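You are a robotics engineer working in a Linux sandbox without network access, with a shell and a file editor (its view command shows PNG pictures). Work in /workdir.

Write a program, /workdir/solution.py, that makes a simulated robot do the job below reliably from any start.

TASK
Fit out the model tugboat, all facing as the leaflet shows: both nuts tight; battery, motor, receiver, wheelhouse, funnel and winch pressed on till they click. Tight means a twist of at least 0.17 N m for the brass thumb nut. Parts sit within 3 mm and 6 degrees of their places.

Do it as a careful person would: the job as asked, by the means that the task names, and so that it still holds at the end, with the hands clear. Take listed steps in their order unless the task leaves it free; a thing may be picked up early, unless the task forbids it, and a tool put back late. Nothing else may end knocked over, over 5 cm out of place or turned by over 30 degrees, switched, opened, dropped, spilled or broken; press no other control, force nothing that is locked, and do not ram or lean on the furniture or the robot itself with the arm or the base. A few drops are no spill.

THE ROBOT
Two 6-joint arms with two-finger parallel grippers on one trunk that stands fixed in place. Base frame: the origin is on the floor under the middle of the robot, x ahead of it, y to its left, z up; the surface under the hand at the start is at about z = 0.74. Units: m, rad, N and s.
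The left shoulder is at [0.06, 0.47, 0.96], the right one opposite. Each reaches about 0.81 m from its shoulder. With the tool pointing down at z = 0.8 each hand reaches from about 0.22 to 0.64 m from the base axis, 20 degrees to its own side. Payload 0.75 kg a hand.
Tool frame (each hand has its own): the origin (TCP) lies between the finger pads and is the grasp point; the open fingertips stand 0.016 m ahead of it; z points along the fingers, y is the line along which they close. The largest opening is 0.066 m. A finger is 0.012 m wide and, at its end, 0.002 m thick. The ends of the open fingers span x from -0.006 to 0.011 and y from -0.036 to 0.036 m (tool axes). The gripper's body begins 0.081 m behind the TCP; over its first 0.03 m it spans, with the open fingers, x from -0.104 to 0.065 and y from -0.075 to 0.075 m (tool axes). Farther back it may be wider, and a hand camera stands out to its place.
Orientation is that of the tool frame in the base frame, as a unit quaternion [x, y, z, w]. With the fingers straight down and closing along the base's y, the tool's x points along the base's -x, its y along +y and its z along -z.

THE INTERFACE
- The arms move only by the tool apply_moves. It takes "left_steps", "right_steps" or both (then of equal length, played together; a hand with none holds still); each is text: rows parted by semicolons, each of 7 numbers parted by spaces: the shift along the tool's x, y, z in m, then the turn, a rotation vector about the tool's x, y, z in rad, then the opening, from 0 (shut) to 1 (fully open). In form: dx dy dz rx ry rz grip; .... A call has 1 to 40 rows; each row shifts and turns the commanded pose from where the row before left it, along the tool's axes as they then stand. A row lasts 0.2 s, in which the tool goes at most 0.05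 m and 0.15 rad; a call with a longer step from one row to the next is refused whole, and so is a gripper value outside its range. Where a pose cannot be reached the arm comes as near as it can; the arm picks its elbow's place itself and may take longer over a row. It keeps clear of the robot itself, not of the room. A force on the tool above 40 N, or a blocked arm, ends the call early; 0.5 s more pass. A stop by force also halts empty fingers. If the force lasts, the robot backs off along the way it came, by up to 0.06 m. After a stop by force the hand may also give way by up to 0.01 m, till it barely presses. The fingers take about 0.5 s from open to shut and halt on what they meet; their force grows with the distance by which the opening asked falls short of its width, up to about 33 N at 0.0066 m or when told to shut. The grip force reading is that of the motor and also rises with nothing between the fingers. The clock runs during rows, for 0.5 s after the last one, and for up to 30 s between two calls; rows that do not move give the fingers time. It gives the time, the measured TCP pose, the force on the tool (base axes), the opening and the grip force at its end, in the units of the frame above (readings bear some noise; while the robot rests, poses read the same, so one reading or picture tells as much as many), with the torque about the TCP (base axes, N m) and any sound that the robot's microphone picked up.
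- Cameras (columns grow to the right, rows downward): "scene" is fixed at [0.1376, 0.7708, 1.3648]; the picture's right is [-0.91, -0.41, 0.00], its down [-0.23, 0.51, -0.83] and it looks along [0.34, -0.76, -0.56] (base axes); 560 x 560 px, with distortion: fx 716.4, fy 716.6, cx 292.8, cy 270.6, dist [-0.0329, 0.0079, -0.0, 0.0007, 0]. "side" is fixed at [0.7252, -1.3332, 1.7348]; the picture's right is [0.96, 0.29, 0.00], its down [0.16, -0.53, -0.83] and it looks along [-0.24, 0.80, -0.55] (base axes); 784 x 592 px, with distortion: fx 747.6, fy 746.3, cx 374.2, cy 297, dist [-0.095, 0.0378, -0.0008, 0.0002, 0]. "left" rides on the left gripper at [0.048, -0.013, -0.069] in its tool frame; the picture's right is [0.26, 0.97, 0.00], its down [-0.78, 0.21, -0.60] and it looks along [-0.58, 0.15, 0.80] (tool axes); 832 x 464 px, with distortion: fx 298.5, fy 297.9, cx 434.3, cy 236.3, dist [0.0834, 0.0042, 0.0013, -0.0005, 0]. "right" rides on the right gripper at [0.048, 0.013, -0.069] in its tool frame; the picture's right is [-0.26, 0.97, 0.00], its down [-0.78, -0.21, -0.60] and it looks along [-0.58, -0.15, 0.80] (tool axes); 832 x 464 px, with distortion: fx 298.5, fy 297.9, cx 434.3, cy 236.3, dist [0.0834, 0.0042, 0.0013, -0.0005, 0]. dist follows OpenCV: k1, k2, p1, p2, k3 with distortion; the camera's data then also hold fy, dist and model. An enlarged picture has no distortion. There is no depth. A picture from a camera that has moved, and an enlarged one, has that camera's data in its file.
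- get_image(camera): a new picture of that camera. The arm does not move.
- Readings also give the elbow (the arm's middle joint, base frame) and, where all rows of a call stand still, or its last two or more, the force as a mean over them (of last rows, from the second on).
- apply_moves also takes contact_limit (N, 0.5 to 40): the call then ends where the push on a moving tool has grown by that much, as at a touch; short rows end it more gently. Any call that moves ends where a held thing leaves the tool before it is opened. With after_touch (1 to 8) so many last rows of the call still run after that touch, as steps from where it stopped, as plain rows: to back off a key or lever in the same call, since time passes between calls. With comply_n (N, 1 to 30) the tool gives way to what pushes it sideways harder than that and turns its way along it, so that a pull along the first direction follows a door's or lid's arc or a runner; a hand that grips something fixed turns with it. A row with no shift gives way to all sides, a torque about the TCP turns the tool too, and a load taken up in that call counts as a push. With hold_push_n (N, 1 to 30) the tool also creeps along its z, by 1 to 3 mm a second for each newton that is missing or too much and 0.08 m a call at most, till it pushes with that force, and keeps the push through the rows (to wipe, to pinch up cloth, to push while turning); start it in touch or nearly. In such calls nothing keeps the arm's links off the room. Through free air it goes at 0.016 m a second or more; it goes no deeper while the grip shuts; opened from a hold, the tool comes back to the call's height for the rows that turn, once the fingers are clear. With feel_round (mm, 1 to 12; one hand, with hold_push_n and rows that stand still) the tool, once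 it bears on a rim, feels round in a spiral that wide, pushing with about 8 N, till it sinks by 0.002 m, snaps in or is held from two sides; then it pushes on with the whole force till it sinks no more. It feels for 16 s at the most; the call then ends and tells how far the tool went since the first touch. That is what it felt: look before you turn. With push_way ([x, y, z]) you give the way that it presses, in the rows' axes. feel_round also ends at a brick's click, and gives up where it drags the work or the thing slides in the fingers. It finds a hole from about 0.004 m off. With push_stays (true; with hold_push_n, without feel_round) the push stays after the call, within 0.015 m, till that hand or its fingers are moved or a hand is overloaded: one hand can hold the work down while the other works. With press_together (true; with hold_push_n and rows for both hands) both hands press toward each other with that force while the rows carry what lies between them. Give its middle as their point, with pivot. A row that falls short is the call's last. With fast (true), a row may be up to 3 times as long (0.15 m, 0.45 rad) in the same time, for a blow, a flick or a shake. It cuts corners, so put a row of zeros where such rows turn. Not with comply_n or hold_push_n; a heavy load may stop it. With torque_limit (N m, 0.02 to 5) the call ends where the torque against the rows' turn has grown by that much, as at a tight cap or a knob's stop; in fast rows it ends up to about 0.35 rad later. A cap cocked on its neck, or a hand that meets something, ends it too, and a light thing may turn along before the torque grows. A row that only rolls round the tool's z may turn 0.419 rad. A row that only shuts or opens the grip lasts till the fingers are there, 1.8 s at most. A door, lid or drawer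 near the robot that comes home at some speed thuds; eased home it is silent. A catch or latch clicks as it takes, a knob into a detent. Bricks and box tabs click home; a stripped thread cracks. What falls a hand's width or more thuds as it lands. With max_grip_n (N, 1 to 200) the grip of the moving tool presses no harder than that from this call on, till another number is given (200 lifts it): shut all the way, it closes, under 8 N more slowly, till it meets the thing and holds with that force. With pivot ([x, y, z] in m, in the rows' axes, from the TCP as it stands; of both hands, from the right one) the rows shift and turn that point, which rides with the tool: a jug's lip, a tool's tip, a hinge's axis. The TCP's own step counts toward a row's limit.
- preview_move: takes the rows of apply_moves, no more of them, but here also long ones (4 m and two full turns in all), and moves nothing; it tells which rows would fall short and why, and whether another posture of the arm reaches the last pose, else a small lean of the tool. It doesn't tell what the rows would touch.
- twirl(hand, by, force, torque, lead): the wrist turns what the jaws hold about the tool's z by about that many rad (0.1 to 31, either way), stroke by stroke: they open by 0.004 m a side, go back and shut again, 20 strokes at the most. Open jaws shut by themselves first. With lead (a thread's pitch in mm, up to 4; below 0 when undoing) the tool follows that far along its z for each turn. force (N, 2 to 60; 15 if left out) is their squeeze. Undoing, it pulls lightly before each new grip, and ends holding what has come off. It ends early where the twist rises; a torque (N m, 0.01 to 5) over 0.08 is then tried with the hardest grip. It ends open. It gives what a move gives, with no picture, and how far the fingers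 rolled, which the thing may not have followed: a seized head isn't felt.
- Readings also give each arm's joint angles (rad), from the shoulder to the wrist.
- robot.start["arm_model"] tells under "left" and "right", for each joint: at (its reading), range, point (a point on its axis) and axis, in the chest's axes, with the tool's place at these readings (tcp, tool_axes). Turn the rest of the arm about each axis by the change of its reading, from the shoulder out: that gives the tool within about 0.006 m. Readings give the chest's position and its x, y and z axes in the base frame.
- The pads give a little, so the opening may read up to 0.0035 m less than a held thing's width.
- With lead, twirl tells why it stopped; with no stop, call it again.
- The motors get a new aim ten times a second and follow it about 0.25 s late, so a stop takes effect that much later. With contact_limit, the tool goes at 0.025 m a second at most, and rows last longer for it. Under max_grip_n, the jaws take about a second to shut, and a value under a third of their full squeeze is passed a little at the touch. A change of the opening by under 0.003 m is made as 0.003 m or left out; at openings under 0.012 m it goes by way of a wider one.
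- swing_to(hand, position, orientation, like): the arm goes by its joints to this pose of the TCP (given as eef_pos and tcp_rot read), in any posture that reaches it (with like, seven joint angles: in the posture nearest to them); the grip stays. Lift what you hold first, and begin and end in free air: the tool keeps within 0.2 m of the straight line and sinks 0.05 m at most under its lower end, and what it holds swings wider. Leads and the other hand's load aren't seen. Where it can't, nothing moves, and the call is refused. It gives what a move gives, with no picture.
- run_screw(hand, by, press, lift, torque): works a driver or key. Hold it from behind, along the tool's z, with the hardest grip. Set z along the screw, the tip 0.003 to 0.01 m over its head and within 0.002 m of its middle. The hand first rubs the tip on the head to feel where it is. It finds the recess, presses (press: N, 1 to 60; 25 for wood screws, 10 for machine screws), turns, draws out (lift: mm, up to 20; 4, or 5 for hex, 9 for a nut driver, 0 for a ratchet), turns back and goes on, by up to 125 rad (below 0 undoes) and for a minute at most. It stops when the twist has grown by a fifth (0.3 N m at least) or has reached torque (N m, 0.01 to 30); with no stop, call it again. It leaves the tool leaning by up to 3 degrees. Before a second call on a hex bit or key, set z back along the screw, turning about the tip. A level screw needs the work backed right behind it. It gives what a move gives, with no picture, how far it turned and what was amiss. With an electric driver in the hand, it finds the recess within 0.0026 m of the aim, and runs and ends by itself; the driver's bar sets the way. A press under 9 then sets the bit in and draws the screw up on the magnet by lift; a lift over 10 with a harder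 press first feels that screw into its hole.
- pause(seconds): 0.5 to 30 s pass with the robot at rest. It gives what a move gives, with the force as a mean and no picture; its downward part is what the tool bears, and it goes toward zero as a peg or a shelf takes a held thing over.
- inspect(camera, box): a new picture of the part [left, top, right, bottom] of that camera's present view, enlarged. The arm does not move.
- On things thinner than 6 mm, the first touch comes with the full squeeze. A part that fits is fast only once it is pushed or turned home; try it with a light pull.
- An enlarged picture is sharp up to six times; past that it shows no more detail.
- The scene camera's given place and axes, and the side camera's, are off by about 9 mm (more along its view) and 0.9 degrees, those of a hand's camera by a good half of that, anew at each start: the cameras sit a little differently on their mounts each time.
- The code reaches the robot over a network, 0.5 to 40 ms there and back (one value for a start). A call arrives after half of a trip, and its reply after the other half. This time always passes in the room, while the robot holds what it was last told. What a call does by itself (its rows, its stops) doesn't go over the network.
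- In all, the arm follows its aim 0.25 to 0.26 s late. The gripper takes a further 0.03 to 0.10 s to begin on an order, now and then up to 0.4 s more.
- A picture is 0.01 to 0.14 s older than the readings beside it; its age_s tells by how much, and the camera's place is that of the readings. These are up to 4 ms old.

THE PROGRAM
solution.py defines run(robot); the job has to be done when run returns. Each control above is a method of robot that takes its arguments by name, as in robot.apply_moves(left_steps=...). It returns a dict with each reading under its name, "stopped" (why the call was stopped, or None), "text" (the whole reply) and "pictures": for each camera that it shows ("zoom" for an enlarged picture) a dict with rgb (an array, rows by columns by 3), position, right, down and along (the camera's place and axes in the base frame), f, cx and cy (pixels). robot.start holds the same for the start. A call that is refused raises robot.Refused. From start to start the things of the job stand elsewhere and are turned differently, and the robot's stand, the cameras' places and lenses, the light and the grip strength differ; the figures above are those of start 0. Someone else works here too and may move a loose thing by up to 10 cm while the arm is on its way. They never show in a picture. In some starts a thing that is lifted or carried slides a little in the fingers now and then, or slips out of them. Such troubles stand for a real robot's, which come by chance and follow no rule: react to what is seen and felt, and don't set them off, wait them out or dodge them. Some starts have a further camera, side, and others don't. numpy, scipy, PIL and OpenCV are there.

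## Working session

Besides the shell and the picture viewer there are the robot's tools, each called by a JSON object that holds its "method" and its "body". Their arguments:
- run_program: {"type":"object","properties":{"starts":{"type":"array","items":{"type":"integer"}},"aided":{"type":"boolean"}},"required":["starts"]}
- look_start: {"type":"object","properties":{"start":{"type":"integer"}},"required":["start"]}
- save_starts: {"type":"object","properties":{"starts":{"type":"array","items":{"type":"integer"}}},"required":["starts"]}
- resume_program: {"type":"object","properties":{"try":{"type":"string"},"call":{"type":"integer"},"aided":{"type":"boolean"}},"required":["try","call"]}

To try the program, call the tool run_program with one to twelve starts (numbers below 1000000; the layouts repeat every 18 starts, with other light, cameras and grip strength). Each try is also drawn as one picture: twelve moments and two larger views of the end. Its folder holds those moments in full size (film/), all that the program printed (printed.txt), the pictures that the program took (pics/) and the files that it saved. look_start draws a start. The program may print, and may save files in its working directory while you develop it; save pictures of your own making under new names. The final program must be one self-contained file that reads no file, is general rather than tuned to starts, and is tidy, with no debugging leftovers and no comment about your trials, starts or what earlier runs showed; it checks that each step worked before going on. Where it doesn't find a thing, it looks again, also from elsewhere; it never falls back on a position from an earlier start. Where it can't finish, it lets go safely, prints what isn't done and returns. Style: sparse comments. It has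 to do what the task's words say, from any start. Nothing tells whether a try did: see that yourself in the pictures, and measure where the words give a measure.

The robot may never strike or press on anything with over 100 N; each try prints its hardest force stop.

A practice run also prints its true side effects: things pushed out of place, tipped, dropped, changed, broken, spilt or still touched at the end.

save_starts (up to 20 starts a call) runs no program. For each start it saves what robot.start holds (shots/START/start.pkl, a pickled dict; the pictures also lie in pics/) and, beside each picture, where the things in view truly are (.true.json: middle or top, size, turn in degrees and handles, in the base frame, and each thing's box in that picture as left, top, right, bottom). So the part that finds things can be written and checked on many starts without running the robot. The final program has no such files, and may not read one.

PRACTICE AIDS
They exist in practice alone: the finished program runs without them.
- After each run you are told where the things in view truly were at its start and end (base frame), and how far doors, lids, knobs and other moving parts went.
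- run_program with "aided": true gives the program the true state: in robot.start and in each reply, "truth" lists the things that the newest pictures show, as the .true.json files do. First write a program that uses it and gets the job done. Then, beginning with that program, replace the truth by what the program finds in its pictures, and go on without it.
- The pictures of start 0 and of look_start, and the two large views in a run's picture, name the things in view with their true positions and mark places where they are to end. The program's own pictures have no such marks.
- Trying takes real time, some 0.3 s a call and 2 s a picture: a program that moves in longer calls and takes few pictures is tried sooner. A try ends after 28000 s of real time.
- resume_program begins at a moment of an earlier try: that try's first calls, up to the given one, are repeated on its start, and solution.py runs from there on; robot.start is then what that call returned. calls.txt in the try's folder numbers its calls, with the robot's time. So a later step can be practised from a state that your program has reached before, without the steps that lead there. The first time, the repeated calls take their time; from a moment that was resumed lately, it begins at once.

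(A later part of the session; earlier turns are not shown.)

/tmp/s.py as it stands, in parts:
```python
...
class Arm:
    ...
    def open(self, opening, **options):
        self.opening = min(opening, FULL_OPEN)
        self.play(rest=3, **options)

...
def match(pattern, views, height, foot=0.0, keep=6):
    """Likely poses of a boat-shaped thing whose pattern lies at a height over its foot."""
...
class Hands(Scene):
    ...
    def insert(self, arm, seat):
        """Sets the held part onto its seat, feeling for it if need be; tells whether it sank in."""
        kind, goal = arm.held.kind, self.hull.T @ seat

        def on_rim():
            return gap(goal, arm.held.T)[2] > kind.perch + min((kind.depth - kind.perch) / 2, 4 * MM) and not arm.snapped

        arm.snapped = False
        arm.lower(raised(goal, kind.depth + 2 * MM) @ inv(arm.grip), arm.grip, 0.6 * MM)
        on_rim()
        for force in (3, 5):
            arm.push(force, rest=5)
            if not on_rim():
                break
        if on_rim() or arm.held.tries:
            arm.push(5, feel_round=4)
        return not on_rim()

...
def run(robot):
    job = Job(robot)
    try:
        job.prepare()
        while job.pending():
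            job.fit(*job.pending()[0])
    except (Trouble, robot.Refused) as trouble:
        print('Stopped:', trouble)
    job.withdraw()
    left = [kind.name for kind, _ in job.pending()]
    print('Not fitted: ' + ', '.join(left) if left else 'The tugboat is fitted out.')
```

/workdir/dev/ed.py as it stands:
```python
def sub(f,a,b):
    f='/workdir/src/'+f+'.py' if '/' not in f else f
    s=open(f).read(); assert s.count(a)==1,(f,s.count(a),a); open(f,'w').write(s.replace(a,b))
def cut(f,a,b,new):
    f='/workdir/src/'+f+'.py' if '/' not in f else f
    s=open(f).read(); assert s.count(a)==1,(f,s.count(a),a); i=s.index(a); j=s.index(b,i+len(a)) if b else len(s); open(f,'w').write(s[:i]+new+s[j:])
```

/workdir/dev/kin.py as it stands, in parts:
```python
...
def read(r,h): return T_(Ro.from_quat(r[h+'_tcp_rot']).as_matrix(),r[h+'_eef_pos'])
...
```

View /workdir/v/leaf.png

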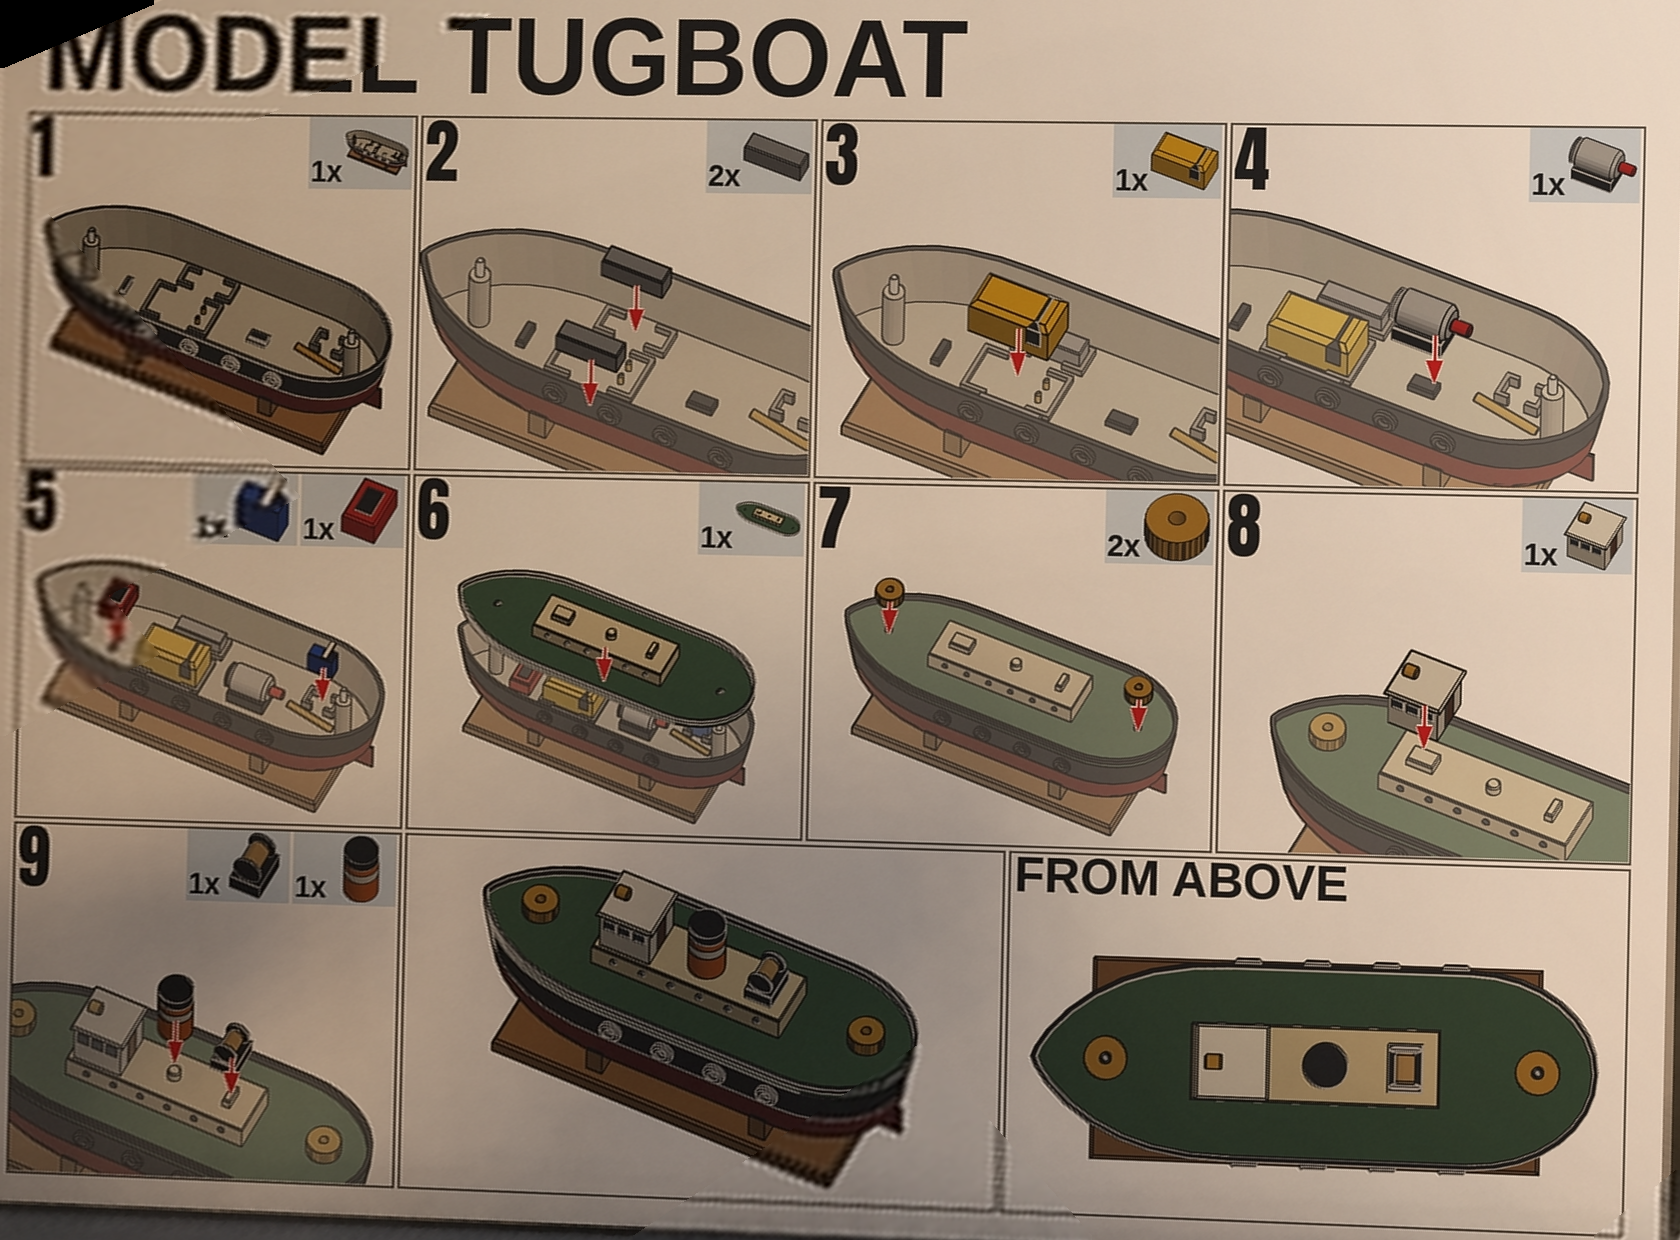

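View /workdir/v/a.png

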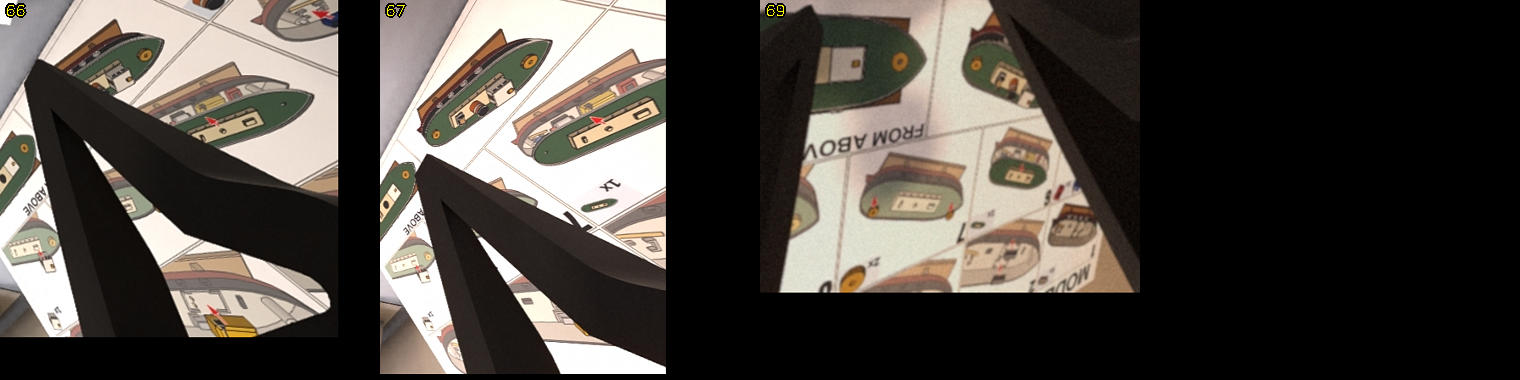

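```bash
cd /workdir; cat > dev/e1.py <<'EOF'
from ed import *
sub('l_hands','''        on_rim()
        for force''','''        for force''')
sub('z_run','''    except (Trouble, robot.Refused) as trouble:''','''    except Exception as trouble:''')
EOF
cd dev; python3 e1.py; cd ..; cat > build.py <<'EOF'
import glob,re,sys
out=[]
for f in sorted(glob.glob('/workdir/src/*_*.py')):
    out+=[l for l in open(f).read().split('\n')[:-1] if not re.match(r'\s*(log|show|checkpoint)\(',l)]+['','']
text=re.sub(r'\n{4,}','\n\n\n','\n'.join(out)).rstrip()+'\n'
open(sys.argv[1] if len(sys.argv)>1 else '/workdir/solution.py','w').write(text); compile(text,'s','exec'); print(text.count('\n'),'lines')
EOF
python3 build.py /tmp/s.py; awk 'length>124{print FILENAME":"FNR": "length}' /tmp/s.py | wc -l; awk 'length>120' /tmp/s.py | wc -l; python3 -m pyflakes /tmp/s.py 2>&1 | head; cat src/d_chain.py src/ia_recognise.py
```

```text
2383 lines
23
40
python3.13: No module named pyflakes


# ---------------------------------------------------------------- arm geometry

def turns_about(axis, angle):
    i, j = (axis + 1) % 3, (axis + 2) % 3
    R = np.zeros((*np.shape(angle), 3, 3))
    R[..., axis, axis] = 1
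    R[..., i, i] = R[..., j, j] = np.cos(angle)
    R[..., j, i] = np.sin(angle)
    R[..., i, j] = -np.sin(angle)
    return R


class Chain:
    """Waist, shoulder, elbow, forearm roll, wrist bend and wrist roll; all at 0, the arm lies along x."""

    AXES = (2, 1, 1, 0, 1, 0)
    MARGINS = np.array([0.1, 0.015, 0.1, 0.15, 0.12, 0.15])
    TOOL = np.array([[0.0, 0, 1], [0, 1, 0], [-1, 0, 0]])

    def __init__(self, model, chest):
        moving = np.ptp(model['range'], axis=1) > 0.1
        point, axis, at, limits = (np.array(model[k])[moving] for k in ('point', 'axis', 'at', 'range'))
        self.shoulder = point[1] + chest
        self.links = np.array([0, norm(point[2] - point[1]), norm(point[4] - point[2]), 0,
                               norm(model['tcp'] - point[4]), 0])
        self.reach = self.links[1] + self.links[2] - 0.011
        q = self.angles(pose(np.array(model['tool_axes']).T, np.add(model['tcp'], chest)))
        sense = np.sign((self.frames(q)[1] * axis).sum(1))
        limits = np.sort(q[:, None] + sense[:, None] * (limits - at[:, None]))
        limits[5] -= 2 * np.pi * np.round(limits[5].mean() / (2 * np.pi))
        limits[4, 0] = 0.2
        self.limits, self.moving, self.sense = limits, moving, sense
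        self.zero = wrap(at - sense * q)

    def posture(self, T):
        """The robot's own seven joint angles for a pose."""
        joints = np.zeros(len(self.moving))
        joints[self.moving] = self.zero + self.sense * self.angles(T)
        return joints.tolist()

    def frames(self, q):
        """The tool's pose, and each joint's axis and place."""
        R, p, axes, places = np.eye(3), self.shoulder, [], []
        for k, axis in enumerate(self.AXES):
            R = R @ turns_about(axis, q[..., k])
            axes.append(R[..., axis])
            places.append(p + 0 * axes[-1])
            p = p + R[..., 0] * self.links[k]
        T = np.tile(np.eye(4), (*q.shape[:-1], 1, 1))
        T[..., :3, :3], T[..., :3, 3] = R @ self.TOOL, p
        return T, np.stack(axes, -2), np.stack(places, -2)

    def tool(self, q):
        return self.frames(q)[0]

    def slopes(self, q):
        """The tool's motion in its own axes for a turn of each joint."""
        T, axes, places = self.frames(q)
        return np.c_[np.cross(axes, T[:3, 3] - places) @ T[:3, :3], axes @ T[:3, :3]].T

    def angles(self, T):
        """Joint angles with the elbow up and the wrist bent down; a straight arm where T is too far."""
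        a, b = self.links[1:3]
        w = T[..., :3, 3] - T[..., :3, 2] * self.links[4] - self.shoulder
        d = np.clip(norm(w), 0.05, a + b - 1e-9)
        waist = np.arctan2(w[..., 1], w[..., 0])
        shoulder = np.arctan2(-w[..., 2], norm(w[..., :2])) - np.arccos((a * a + d * d - b * b) / (2 * a * d))
        elbow = np.arccos((d * d - a * a - b * b) / (2 * a * b))
        M = turns_about(1, -shoulder - elbow) @ turns_about(2, -waist) @ T[..., :3, :3] @ self.TOOL.T
        return np.stack([waist, shoulder, elbow, np.arctan2(M[..., 1, 0], -M[..., 2, 0]),
                         np.arccos(np.clip(M[..., 0, 0], -1, 1)), np.arctan2(M[..., 0, 1], M[..., 0, 2])], -1)

    def slack(self, T):
        """How far the wrist stays inside its reach."""
        return self.reach - norm(T[..., :3, 3] - T[..., :3, 2] * self.links[4] - self.shoulder)

    def allows(self, T, give=0.0):
        q, margins = self.angles(T), self.MARGINS * (1 - give / 3)
        inside = (q > self.limits[:, 0] + margins) & (q < self.limits[:, 1] - margins)
        return (self.slack(T) >= -3 * MM * give) & inside.all(-1)

    def within(self, T):
        """Poses drawn in, on the level, as far as the reach demands, and kept off the joints' ends."""
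        w = T[..., :3, 3] - T[..., :3, 2] * self.links[4] - self.shoulder
        room = np.sqrt(np.maximum((self.reach + 0.005) ** 2 - w[..., 2] ** 2, 0.01))
        T = T.copy()
        T[..., :2, 3] -= w[..., :2] * np.maximum(1 - room / norm(w[..., :2]), 0)[..., None]
        return self.tool(np.clip(self.angles(T), self.limits[:, 0] + self.MARGINS / 4, self.limits[:, 1] - self.MARGINS / 4))

    def between(self, A, B, s):
        """Poses on a straight way from A to B on which the wrist stays within its range."""
        even = self.angles(A) + s[:, None] * (self.angles(B) - self.angles(A))
        T = self.tool(even)
        T[:, :3, 3] = A[:3, 3] + s[:, None] * (B - A)[:3, 3]
        q = self.angles(self.within(T))
        q[:, 5] = even[:, 5]
        return self.tool(q)

    def loads(self, q):
        """Rough torques of the hand's weight on the three wrist joints."""
        T, axes, places = self.frames(q)
        return axes[3:] @ np.cross(apply(T, (-0.005, 0, -0.11)) - places[4], -8 * UP)



# ---------------------------------------------------------------- telling the loose parts apart

CELL, DOT, SKETCH, BEARINGS = 3 * MM, 2 * MM, 21, 36


def unhidden(view, P, things):
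    uv, shown = visible(view, P)
    for thing in things:
        back = inv(thing.T)
        shown[shown] = thing.model.entry(apply(back, camera(view)[:3, 3]), apply(back, P[shown]), 7 * MM)[0] > 1
    return uv, shown


def worth(view, P, things):
    """How good a look the view has at the points P."""
    uv, shown = unhidden(view, P, things)
    sight = camera(view)[:3, 3] - P
    steep = sight[..., 2] / norm(sight)
    return uv, shown * (steep > 0.45) * steep ** 2 * 0.3 / np.maximum(norm(sight), 0.2)


def oddness(tone):
    light = tone.mean(-1)
    return np.hypot(norm(tone - light[..., None]) / 0.13, light / np.where(light > 0, 0.4, 0.6))


def find_ground(view, things):
    """Gives the view its tones relative to the bare table's, and how unlike bare table each pixel is."""
    P = plan_grid(0.01)
    uv, shown = unhidden(view, P[(P[..., 0] > 0.22) & (P[..., 0] < 0.66) & (np.abs(P[..., 1]) < 0.38)], things)
    tone, edges = view.blurred(1.0), norm(view.field(0))
    ground = np.median(sample(tone, uv[shown]), 0) if shown.sum() > 20 else np.log(np.add(TABLE_GREY, 24))
    small, busy = (cv2.resize(a, None, fx=0.125, fy=0.125, interpolation=cv2.INTER_AREA) for a in (tone, edges))
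    for _ in range(3):
        weight = np.float32((busy < 0.1) & (oddness(small - ground) < 0.7))[..., None] + 1e-4
        ground = (cv2.GaussianBlur(weight * small + 1e-3 * ground, (0, 0), 6)
                  / (cv2.GaussianBlur(weight, (0, 0), 6)[..., None] + 1e-3))
    view.relative = tone - cv2.resize(np.float32(ground), tuple(view.size))
    odd = np.minimum(np.maximum(oddness(view.relative) ** 2, 3 * edges), 1)
    view.clutter = cv2.morphologyEx(np.float32(odd), cv2.MORPH_CLOSE, np.ones((9, 9)))


def clutter_map(views, things):
    """The share of the views in which each cell of the table is not bare, and how well the cell is seen."""
    total, weights = 0, 0
    for view in views:
        uv, weight = worth(view, plan_grid(CELL) + UP * 4 * MM, things)
        total, weights = total + weight * sample(view.clutter, uv), weights + weight
    return (total + 1e-3) / (weights + 1e-3), weights


def disc(diameter):
    return cv2.getStructuringElement(cv2.MORPH_ELLIPSE, (int(diameter / CELL) | 1,) * 2)


def broad(mask, diameter):
    return cv2.morphologyEx(np.uint8(mask), cv2.MORPH_OPEN, disc(diameter)) > 0


def distance(mask):
    """From each cell to the mask's edge; below 0 inside."""
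    return (cv2.distanceTransform(np.uint8(~mask), cv2.DIST_L2, 5) - cv2.distanceTransform(np.uint8(mask), cv2.DIST_L2, 5)) * CELL


def clearance(things, P):
    return np.min([thing.model.room(apply(inv(thing.T), P)) for thing in things], 0)


class Table:
    """The table top, and what else than the known things stands on it."""

    LOW, SLOPE = 0.085, 1.8

    def __init__(self, views, things):
        P = plan_grid(CELL)
        share, weight = clutter_map(views, things)
        known = clearance(things, P + UP * 2 * MM) < 12 * MM
        labels = cv2.connectedComponents(np.uint8(~broad(share > 0.6, 0.014) | known), connectivity=4)[1]
        bare = labels == np.bincount(labels[known]).argmax()
        top = np.zeros(bare.shape, np.uint8)
        cv2.fillConvexPoly(top, np.int32(cv2.boxPoints(cv2.minAreaRect(cv2.findNonZero(np.uint8(broad(bare, 0.03)))))), 1)
        self.corner = P[0, 0, :2]
        self.edge = -distance(top > 0)
        apart = (distance(known) > 0.035) & (self.edge > 0.045)
        loose = clearance([thing for thing in things if thing.kind in SMALL] + things[:1], P + UP * 2 * MM) < 0.024
        self.other = distance(broad(~bare & ~known & ~loose & (top > 0), 0.075) | broad(~bare & apart, 0.03))
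        self.spots = P[(self.edge > 0) & broad((share > 0.65) & (weight > 0.02), 0.015) & ~known
                       & ~broad((share > 0.6) & ~known, 0.12)]
        self.bare = np.float32((share < 0.55) | known)

    def at(self, grid, P):
        return sample(grid, ((P[..., :2] - self.corner) / CELL)[..., ::-1])

    def room(self, P):
        """Level distance from the other things, which are taken to be the taller the broader they are."""
        height = P[..., 2] - TABLE
        return self.at(self.other, P) + (height > self.LOW) * height / self.SLOPE


def screen(middle, sight, half):
    """A square of dots facing along the sight, and its axes."""
    right = np.cross(UP, sight) / norm(np.cross(UP, sight))
    axes = np.array([np.cross(sight, right), right])
    return middle + (np.indices((2 * half + 1,) * 2).transpose(1, 2, 0) - half) @ axes * DOT, axes


def traits(tone):
    """Hue, lightness and edges of a small picture, each kept within bounds."""
    tone = cv2.GaussianBlur(np.float32(tone), (0, 0), 0.6)
    hue = tone[..., :3] @ np.array([[0.7, -0.4], [0, 0.8], [-0.7, -0.4]])
    light = tone[..., :3].mean(2)
    gx, gy = np.gradient(tone, axis=(0, 1))
    xx, yy, xy = (gx * gx).sum(2), (gy * gy).sum(2), (gx * gy).sum(2)
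    edges = np.dstack([xx - yy, 2 * xy]) / (xx + yy + 0.09 ** 2)[..., None]
    return np.float32(np.dstack([hue / np.hypot(norm(hue), 0.3)[..., None], 0.6 * light / np.hypot(light, 0.6), edges]))


@functools.lru_cache(60)
def sketches(model, slope, far):
    """The traits of a model seen from each bearing at a slope, and the dots that tell of it."""
    looks, windows = [], []
    for bearing in np.arange(BEARINGS) * 2 * np.pi / BEARINGS:
        sight = rot(UP * bearing) @ [np.cos(slope), 0, np.sin(slope)]
        dots = screen(UP * 15 * MM, sight, SKETCH)[0]
        t, face = (a.reshape(dots.shape[:2]) for a in model.entry(UP * 15 * MM + far * sight, dots.reshape(-1, 3)))
        hit = np.isfinite(t)
        looks.append(traits(np.dstack([model.tones[face] - np.log(np.add(TABLE_GREY, 24)), 0 * hit + 0.4]) * hit[..., None]))
        windows.append(cv2.dilate(np.float32(hit), cv2.getStructuringElement(cv2.MORPH_ELLIPSE, (9, 9))))
    looks, windows = np.array(looks), np.array(windows)
    return looks.reshape(BEARINGS, -1), (looks ** 2).sum(3).reshape(BEARINGS, -1), windows.reshape(BEARINGS, -1)


def likeness(models, views, spots, things):
    """For spots close together: how much each model, at each yaw, looks like what the views show."""
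    middle = spots.mean(0) + UP * 15 * MM
    near = middle + box(-12, 12, -12, 12, -12, 0) * MM
    ranked = sorted(((worth(view, near, things)[1].mean(), i) for i, view in enumerate(views)), reverse=True)
    total, weights = np.zeros((len(spots), len(models), BEARINGS)), 0.03
    for weight, i in ranked[:5]:
        if weight <= 0.2 * ranked[0][0]:
            break
        sight = camera(views[i])[:3, 3] - middle
        dots, axes = screen(middle, sight / norm(sight), SKETCH + 12)
        uv, shown = unhidden(views[i], dots - sight / norm(sight) * 5 * MM, things)
        seen = traits(sample(views[i].relative, visible(views[i], dots)[0])) * shown[..., None]
        corners = np.round((spots - spots.mean(0)) @ axes.T / DOT).astype(int).clip(-12, 12) + 12
        seen, power, shown = (np.array([a[r:r + 2 * SKETCH + 1, c:c + 2 * SKETCH + 1].ravel() for r, c in corners])
                              for a in (seen, (seen ** 2).sum(2), np.float32(shown)))
        slope = min(round(np.arcsin(sight[2] / norm(sight)) / DEG / 10) * 10, 88) * DEG
        order = (round(np.arctan2(sight[1], sight[0]) / (2 * np.pi) * BEARINGS) - np.arange(BEARINGS)) % BEARINGS
        for k, model in enumerate(models):
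            looks, powers, windows = sketches(model, slope, 0.3 if norm(sight) > 0.19 else 0.12)
            due = shown @ powers.T
            share = weight * (due / powers.sum(1)) ** 2
            alike = seen @ looks.T / np.sqrt((due + 1) * (power @ windows.T + 0.15 * due + 1))
            total[:, k] += (share * alike)[:, order]
            weights = weights + np.eye(len(models))[k][:, None] * share[:, None, order]
    return total / weights


def has_bore(views, T, things):
    """Tells a thumb nut from a domed one by the dark hole in its top."""
    centres = apply(T, level(np.indices((7, 7)).reshape(2, -1).T - 3, 16) * MM)
    total, weights = 0, 1e-3
    for view in views:
        uv, weight = worth(view, centres, things)
        if weight.min() > 0:
            light = view.relative.mean(2)
            around = sample(light, visible(view, centres[:, None] + circle(0, 7 * MM, n=10))[0])
            total += weight.mean() * np.clip((around.min(1) - sample(light, uv)).max(), 0, 0.4)
            weights += weight.mean()
    return total / weights > 0.2


def tiles(spots):
    labels = np.unique((spots - spots.min(0, initial=9)) // (0.0331, 0.0331, 0.012), axis=0, return_inverse=True)[1].ravel()
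    return [spots[labels == label] for label in set(labels)]


def recognise(views, spots, table, things):
    """What stands at the spots, the likeliest first: (likeness, kind, pose)."""
    guesses, found = [], []
    for group in tiles(spots):
        score = likeness([kind.model for kind in SMALL], views, group, things)
        for k, kind in enumerate(SMALL):
            spot, yaw = np.unravel_index(score[:, k].argmax(), score[:, k].shape)
            bare = table.at(table.bare, group[spot] + circle(0, kind.radius + 18 * MM)).mean()
            guesses.append((score[spot, k, yaw] - 0.15 * (1 - bare), kind, flat(group[spot], yaw * 2 * np.pi / BEARINGS)))
    for score, kind, T in sorted(guesses, key=lambda guess: -guess[0]):
        if score > 0.25 and all(norm((T - S)[:2, 3]) > 0.7 * (kind.radius + other.radius) + 4 * MM for _, other, S in found):
            found.append((score, kind, T))
    return [(score, kind, T) for score, kind, T in found if kind is not NUT or has_bore(views, T, things)]


def guess_poses(kind, rests, views, spots, things, count):
    """The likeliest distinct ways for a part to lie at one of the spots, in one of the given rests:
    (rest, level pose) pairs."""
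    guesses, kept = [], []
    for group in tiles(spots):
        score = likeness([kind.resting[rest] for rest in rests], views, group, things)
        best = score.max(0)
        for k, yaw in np.argwhere((best >= np.roll(best, 1, 1)) & (best > np.roll(best, -1, 1)) & (best > 0.12)):
            guesses.append((best[k, yaw], rests[k], flat(group[score[:, k, yaw].argmax()], yaw * 2 * np.pi / BEARINGS)))
    for _, rest, T in sorted(guesses, key=lambda guess: -guess[0]):
        if len(kept) < count and all(kind.unlike(T @ kind.rests[rest], S @ kind.rests[other]) > 1 for other, S in kept):
            kept.append((rest, T))
    return kept


def resemblance(view, model, T, size, others):
    """How far the view differs from one of the others alone in the way that a model at T would make it differ.
    Poses are in the camera's axes; the last of the others is the fingers."""
    middle = apply(T, (model.low.min(0) + model.high.max(0)) / 2)
    ticks = np.linspace(-size, size, 61)
    X = middle + np.stack(np.meshgrid(ticks, ticks), -1) @ np.linalg.svd(middle[None])[2][1:]
    (_, tone, _, index), (_, behind, _, _) = (cast(things, X.reshape(-1, 3)) for things in ([(model, T), *others], others))
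    uv, index, grey = view.project(X), index.reshape(X.shape[:2]), np.log(np.add(TABLE_GREY, 24))
    window = (norm(X - middle) < size) & view.inside(uv) & (cv2.dilate(np.uint8(index == len(others)), np.ones((5, 5))) == 0)
    bare = traits(behind.reshape(X.shape) - grey)
    due = (traits(np.dstack([tone.reshape(X.shape) - grey, 0.3 * (index == 0)])) - bare)[window]
    seen = (traits(sample(view.relative, uv)) - bare)[window]
    return (due * seen).sum() / np.sqrt(((due ** 2).sum() + 3) * ((seen ** 2).sum() + 3))
```

```bash
cd /workdir; awk 'length>120 && !/^ *(log|show|checkpoint)\(/{print substr(FILENAME,5,2) FNR":"$0}' src/*.py
```

```text
b_94:            return tuple(np.concatenate(a) for a in zip(*(self.entry(eye, part, skin) for part in np.array_split(P, 4))))
c_53:    return sum((100 * (1 - model.entry(apply(T, (0, side * 100, 0)), apply(T, PAD_POINTS))[0]) - slant).max() for side in (1, -1))
d_90:        return self.tool(np.clip(self.angles(T), self.limits[:, 0] + self.MARGINS / 4, self.limits[:, 1] - self.MARGINS / 4))
f_67:        solids += paint(DARK, *[lathe((x, 0, 14.4), [(2.7, s * 21), (2.7, s * 22.4)], 1, 12) for x in range(-58, 53, 22)])
g_12:    solids += paint(BRASS, roller(39.2, 4.3, -15.7, -6.1, 0.6, 0, 12)) + paint(DOOR, box(18, 19.3, -6.1, 6.1, 1.7, 26.3))
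g_72:                                + paint(BLACK, block(12.8, 23.2, 15.15, 10.4, 28.35, 4), *(peg(18, y, 2.2, -0.02, 1, n=12) for y in (-6, 6)))),
g_76:                            + paint(STEEL, roller(19, 12, -18, 18, 3, 0)) + paint(RED, roller(19, 4.05, 18, 31, 0.7, 0, 12))),
g_82:             [(0, 23, (0, 0, 12)), (0, 23, (0, 2, 12)), (0, 23, (0, -2, 12)), (1, 12, (-3, 0, 12)), (2, 22, (-7, 0, 11)), (2, 29, (5, 0, 14.5))])
g_83:RECEIVER = Kind('receiver', Model(paint(RED, block(-11, 11, 16, 0, 15.6, 1.5)) + paint(BLACK, box(-5.9, 5.9, -9.9, 9.9, 15, 16))
g_99:WINCH = Kind('winch', Model(paint(BLACK, box(-10, 10, -14, 14, 0, 9.3), *(lathe((0, 0, 16.8), [(9, s * 9.5), (9, s * 11.5)], 1) for s in (-1, 1)))
h_118:                self.play(self.chain.within(np.array(line(self.aim, raised(self.aim, way[0, 2, 3] - start[2, 3]), pace))))
i_34:    return np.stack(np.meshgrid(np.arange(0.12, 0.9, step), np.arange(-0.8, 0.8, step), TABLE, indexing='ij'), -1)[:, :, 0]
i_75:            cv2.fillPoly(template, [np.round(corners[:, ::-1] * 16).astype(np.int32)], 128 + 100 * value, cv2.LINE_AA, 4)
i_113:    return max((fit(model, [view], pose(mount[:3, :3].T, S[:3, 3]), cov, (), (20, 12, 6, 3, 3), inv(mount)) for S in starts),
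ia64:    return (cv2.distanceTransform(np.uint8(~mask), cv2.DIST_L2, 5) - cv2.distanceTransform(np.uint8(mask), cv2.DIST_L2, 5)) * CELL
ia83:        cv2.fillConvexPoly(top, np.int32(cv2.boxPoints(cv2.minAreaRect(cv2.findNonZero(np.uint8(broad(bare, 0.03)))))), 1)
ia129:        looks.append(traits(np.dstack([model.tones[face] - np.log(np.add(TABLE_GREY, 24)), 0 * hit + 0.4]) * hit[..., None]))
ia178:    labels = np.unique((spots - spots.min(0, initial=9)) // (0.0331, 0.0331, 0.012), axis=0, return_inverse=True)[1].ravel()
ia190:            guesses.append((score[spot, k, yaw] - 0.15 * (1 - bare), kind, flat(group[spot], yaw * 2 * np.pi / BEARINGS)))
ia192:        if score > 0.25 and all(norm((T - S)[:2, 3]) > 0.7 * (kind.radius + other.radius) + 4 * MM for _, other, S in found):
ia218:    (_, tone, _, index), (_, behind, _, _) = (cast(things, X.reshape(-1, 3)) for things in ([(model, T), *others], others))
ia220:    window = (norm(X - middle) < size) & view.inside(uv) & (cv2.dilate(np.uint8(index == len(others)), np.ones((5, 5))) == 0)
j_49:        return (self.kind.turns[:, None, :3, :3] @ self.kind.rests[:, 2, :3, None])[..., 0].dot(self.T[2, :3]).max(0).argmax()
j_92:        found.append(Grasp(kind, upright(contact, (way + turn) * DEG, tilt), width * MM, contact, shift(*(TIP - UP * (z - tip) * MM))))
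j_190:        return np.min([clearance(self.others, P), self.table.room(P), self.table.at(self.table.edge, P) + self.kind.radius / 8], (0, 2))
j_200:        P = P[(P[:, 0] > 0.235) & (P[:, 0] < 0.62) & (np.abs(P[:, 1]) < 0.42) & (self.table.at(self.table.edge, P) > 0.06)]
j_201:        rings = (np.vstack([circle(UP * 2 * MM, r * share) for share in (0.4, 1)]) for r in self.kind.radius + np.array([0, 0.024, 0.048]))
j_259:        """The same for the way back onto the part's foot, a quarter turn at a time. It may be let go leaning a little."""
j_267:            self.left = np.where(up > 0.97, self.left, DETOUR + 60 * height + (self.cost + self.onward()[:, None]).min((0, 2)))
j_278:        detour = self.cost[self.arms.index(arm)] + self.left[:, None] + np.where(near, 20 * (misfit - misfit.min()), np.inf)
k_101:                    options.append((-sight[2] / norm(sight) - 0.3 * hidden - 0.3 * used + 0.03 * (arm is self.busy), arm, T))
k_131:            doubts = [rival for kind in SMALL for rival in self.doubtful(kind, len(kind.seats), found, views[len(SURVEY) * 2:])]
k_160:        near = [other for other in self.others(thing) if norm(other.T[:2, 3] - spot) < other.kind.radius + thing.kind.radius + 0.13]
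k_164:        found = settle(thing.model, [view], inv(camera(view)) @ thing.T, doubt(view, thing.T, cov), self.in_sight(view, thing))
k_172:        share = np.min([np.ones(len(P))] + [o.model.entry(apply(inv(o.T), eye), apply(inv(o.T), P))[0] for o in under], 0)
l_29:        """The pose of the hull or deck. Their sides still match after a move along them, so the ends have to match too."""
l_68:        spots = P[(boat | broad(odd, 0.009)) & (norm(P - spot) < radius) & (self.table.edge > 0) & (self.table.other > 0)]
l_244:            return gap(goal, arm.held.T)[2] > kind.perch + min((kind.depth - kind.perch) / 2, 4 * MM) and not arm.snapped
m_48:        if handle is self.hull and self.ease(shift(*way) @ self.hull.T) < 0.012 and self.free_way(self.deck)[0] < way[0] - 0.012:
m_137:        return [(kind, k) for kind in KINDS for k in range(sum(t.kind is kind and t.done for t in self.things), len(kind.seats))]
```

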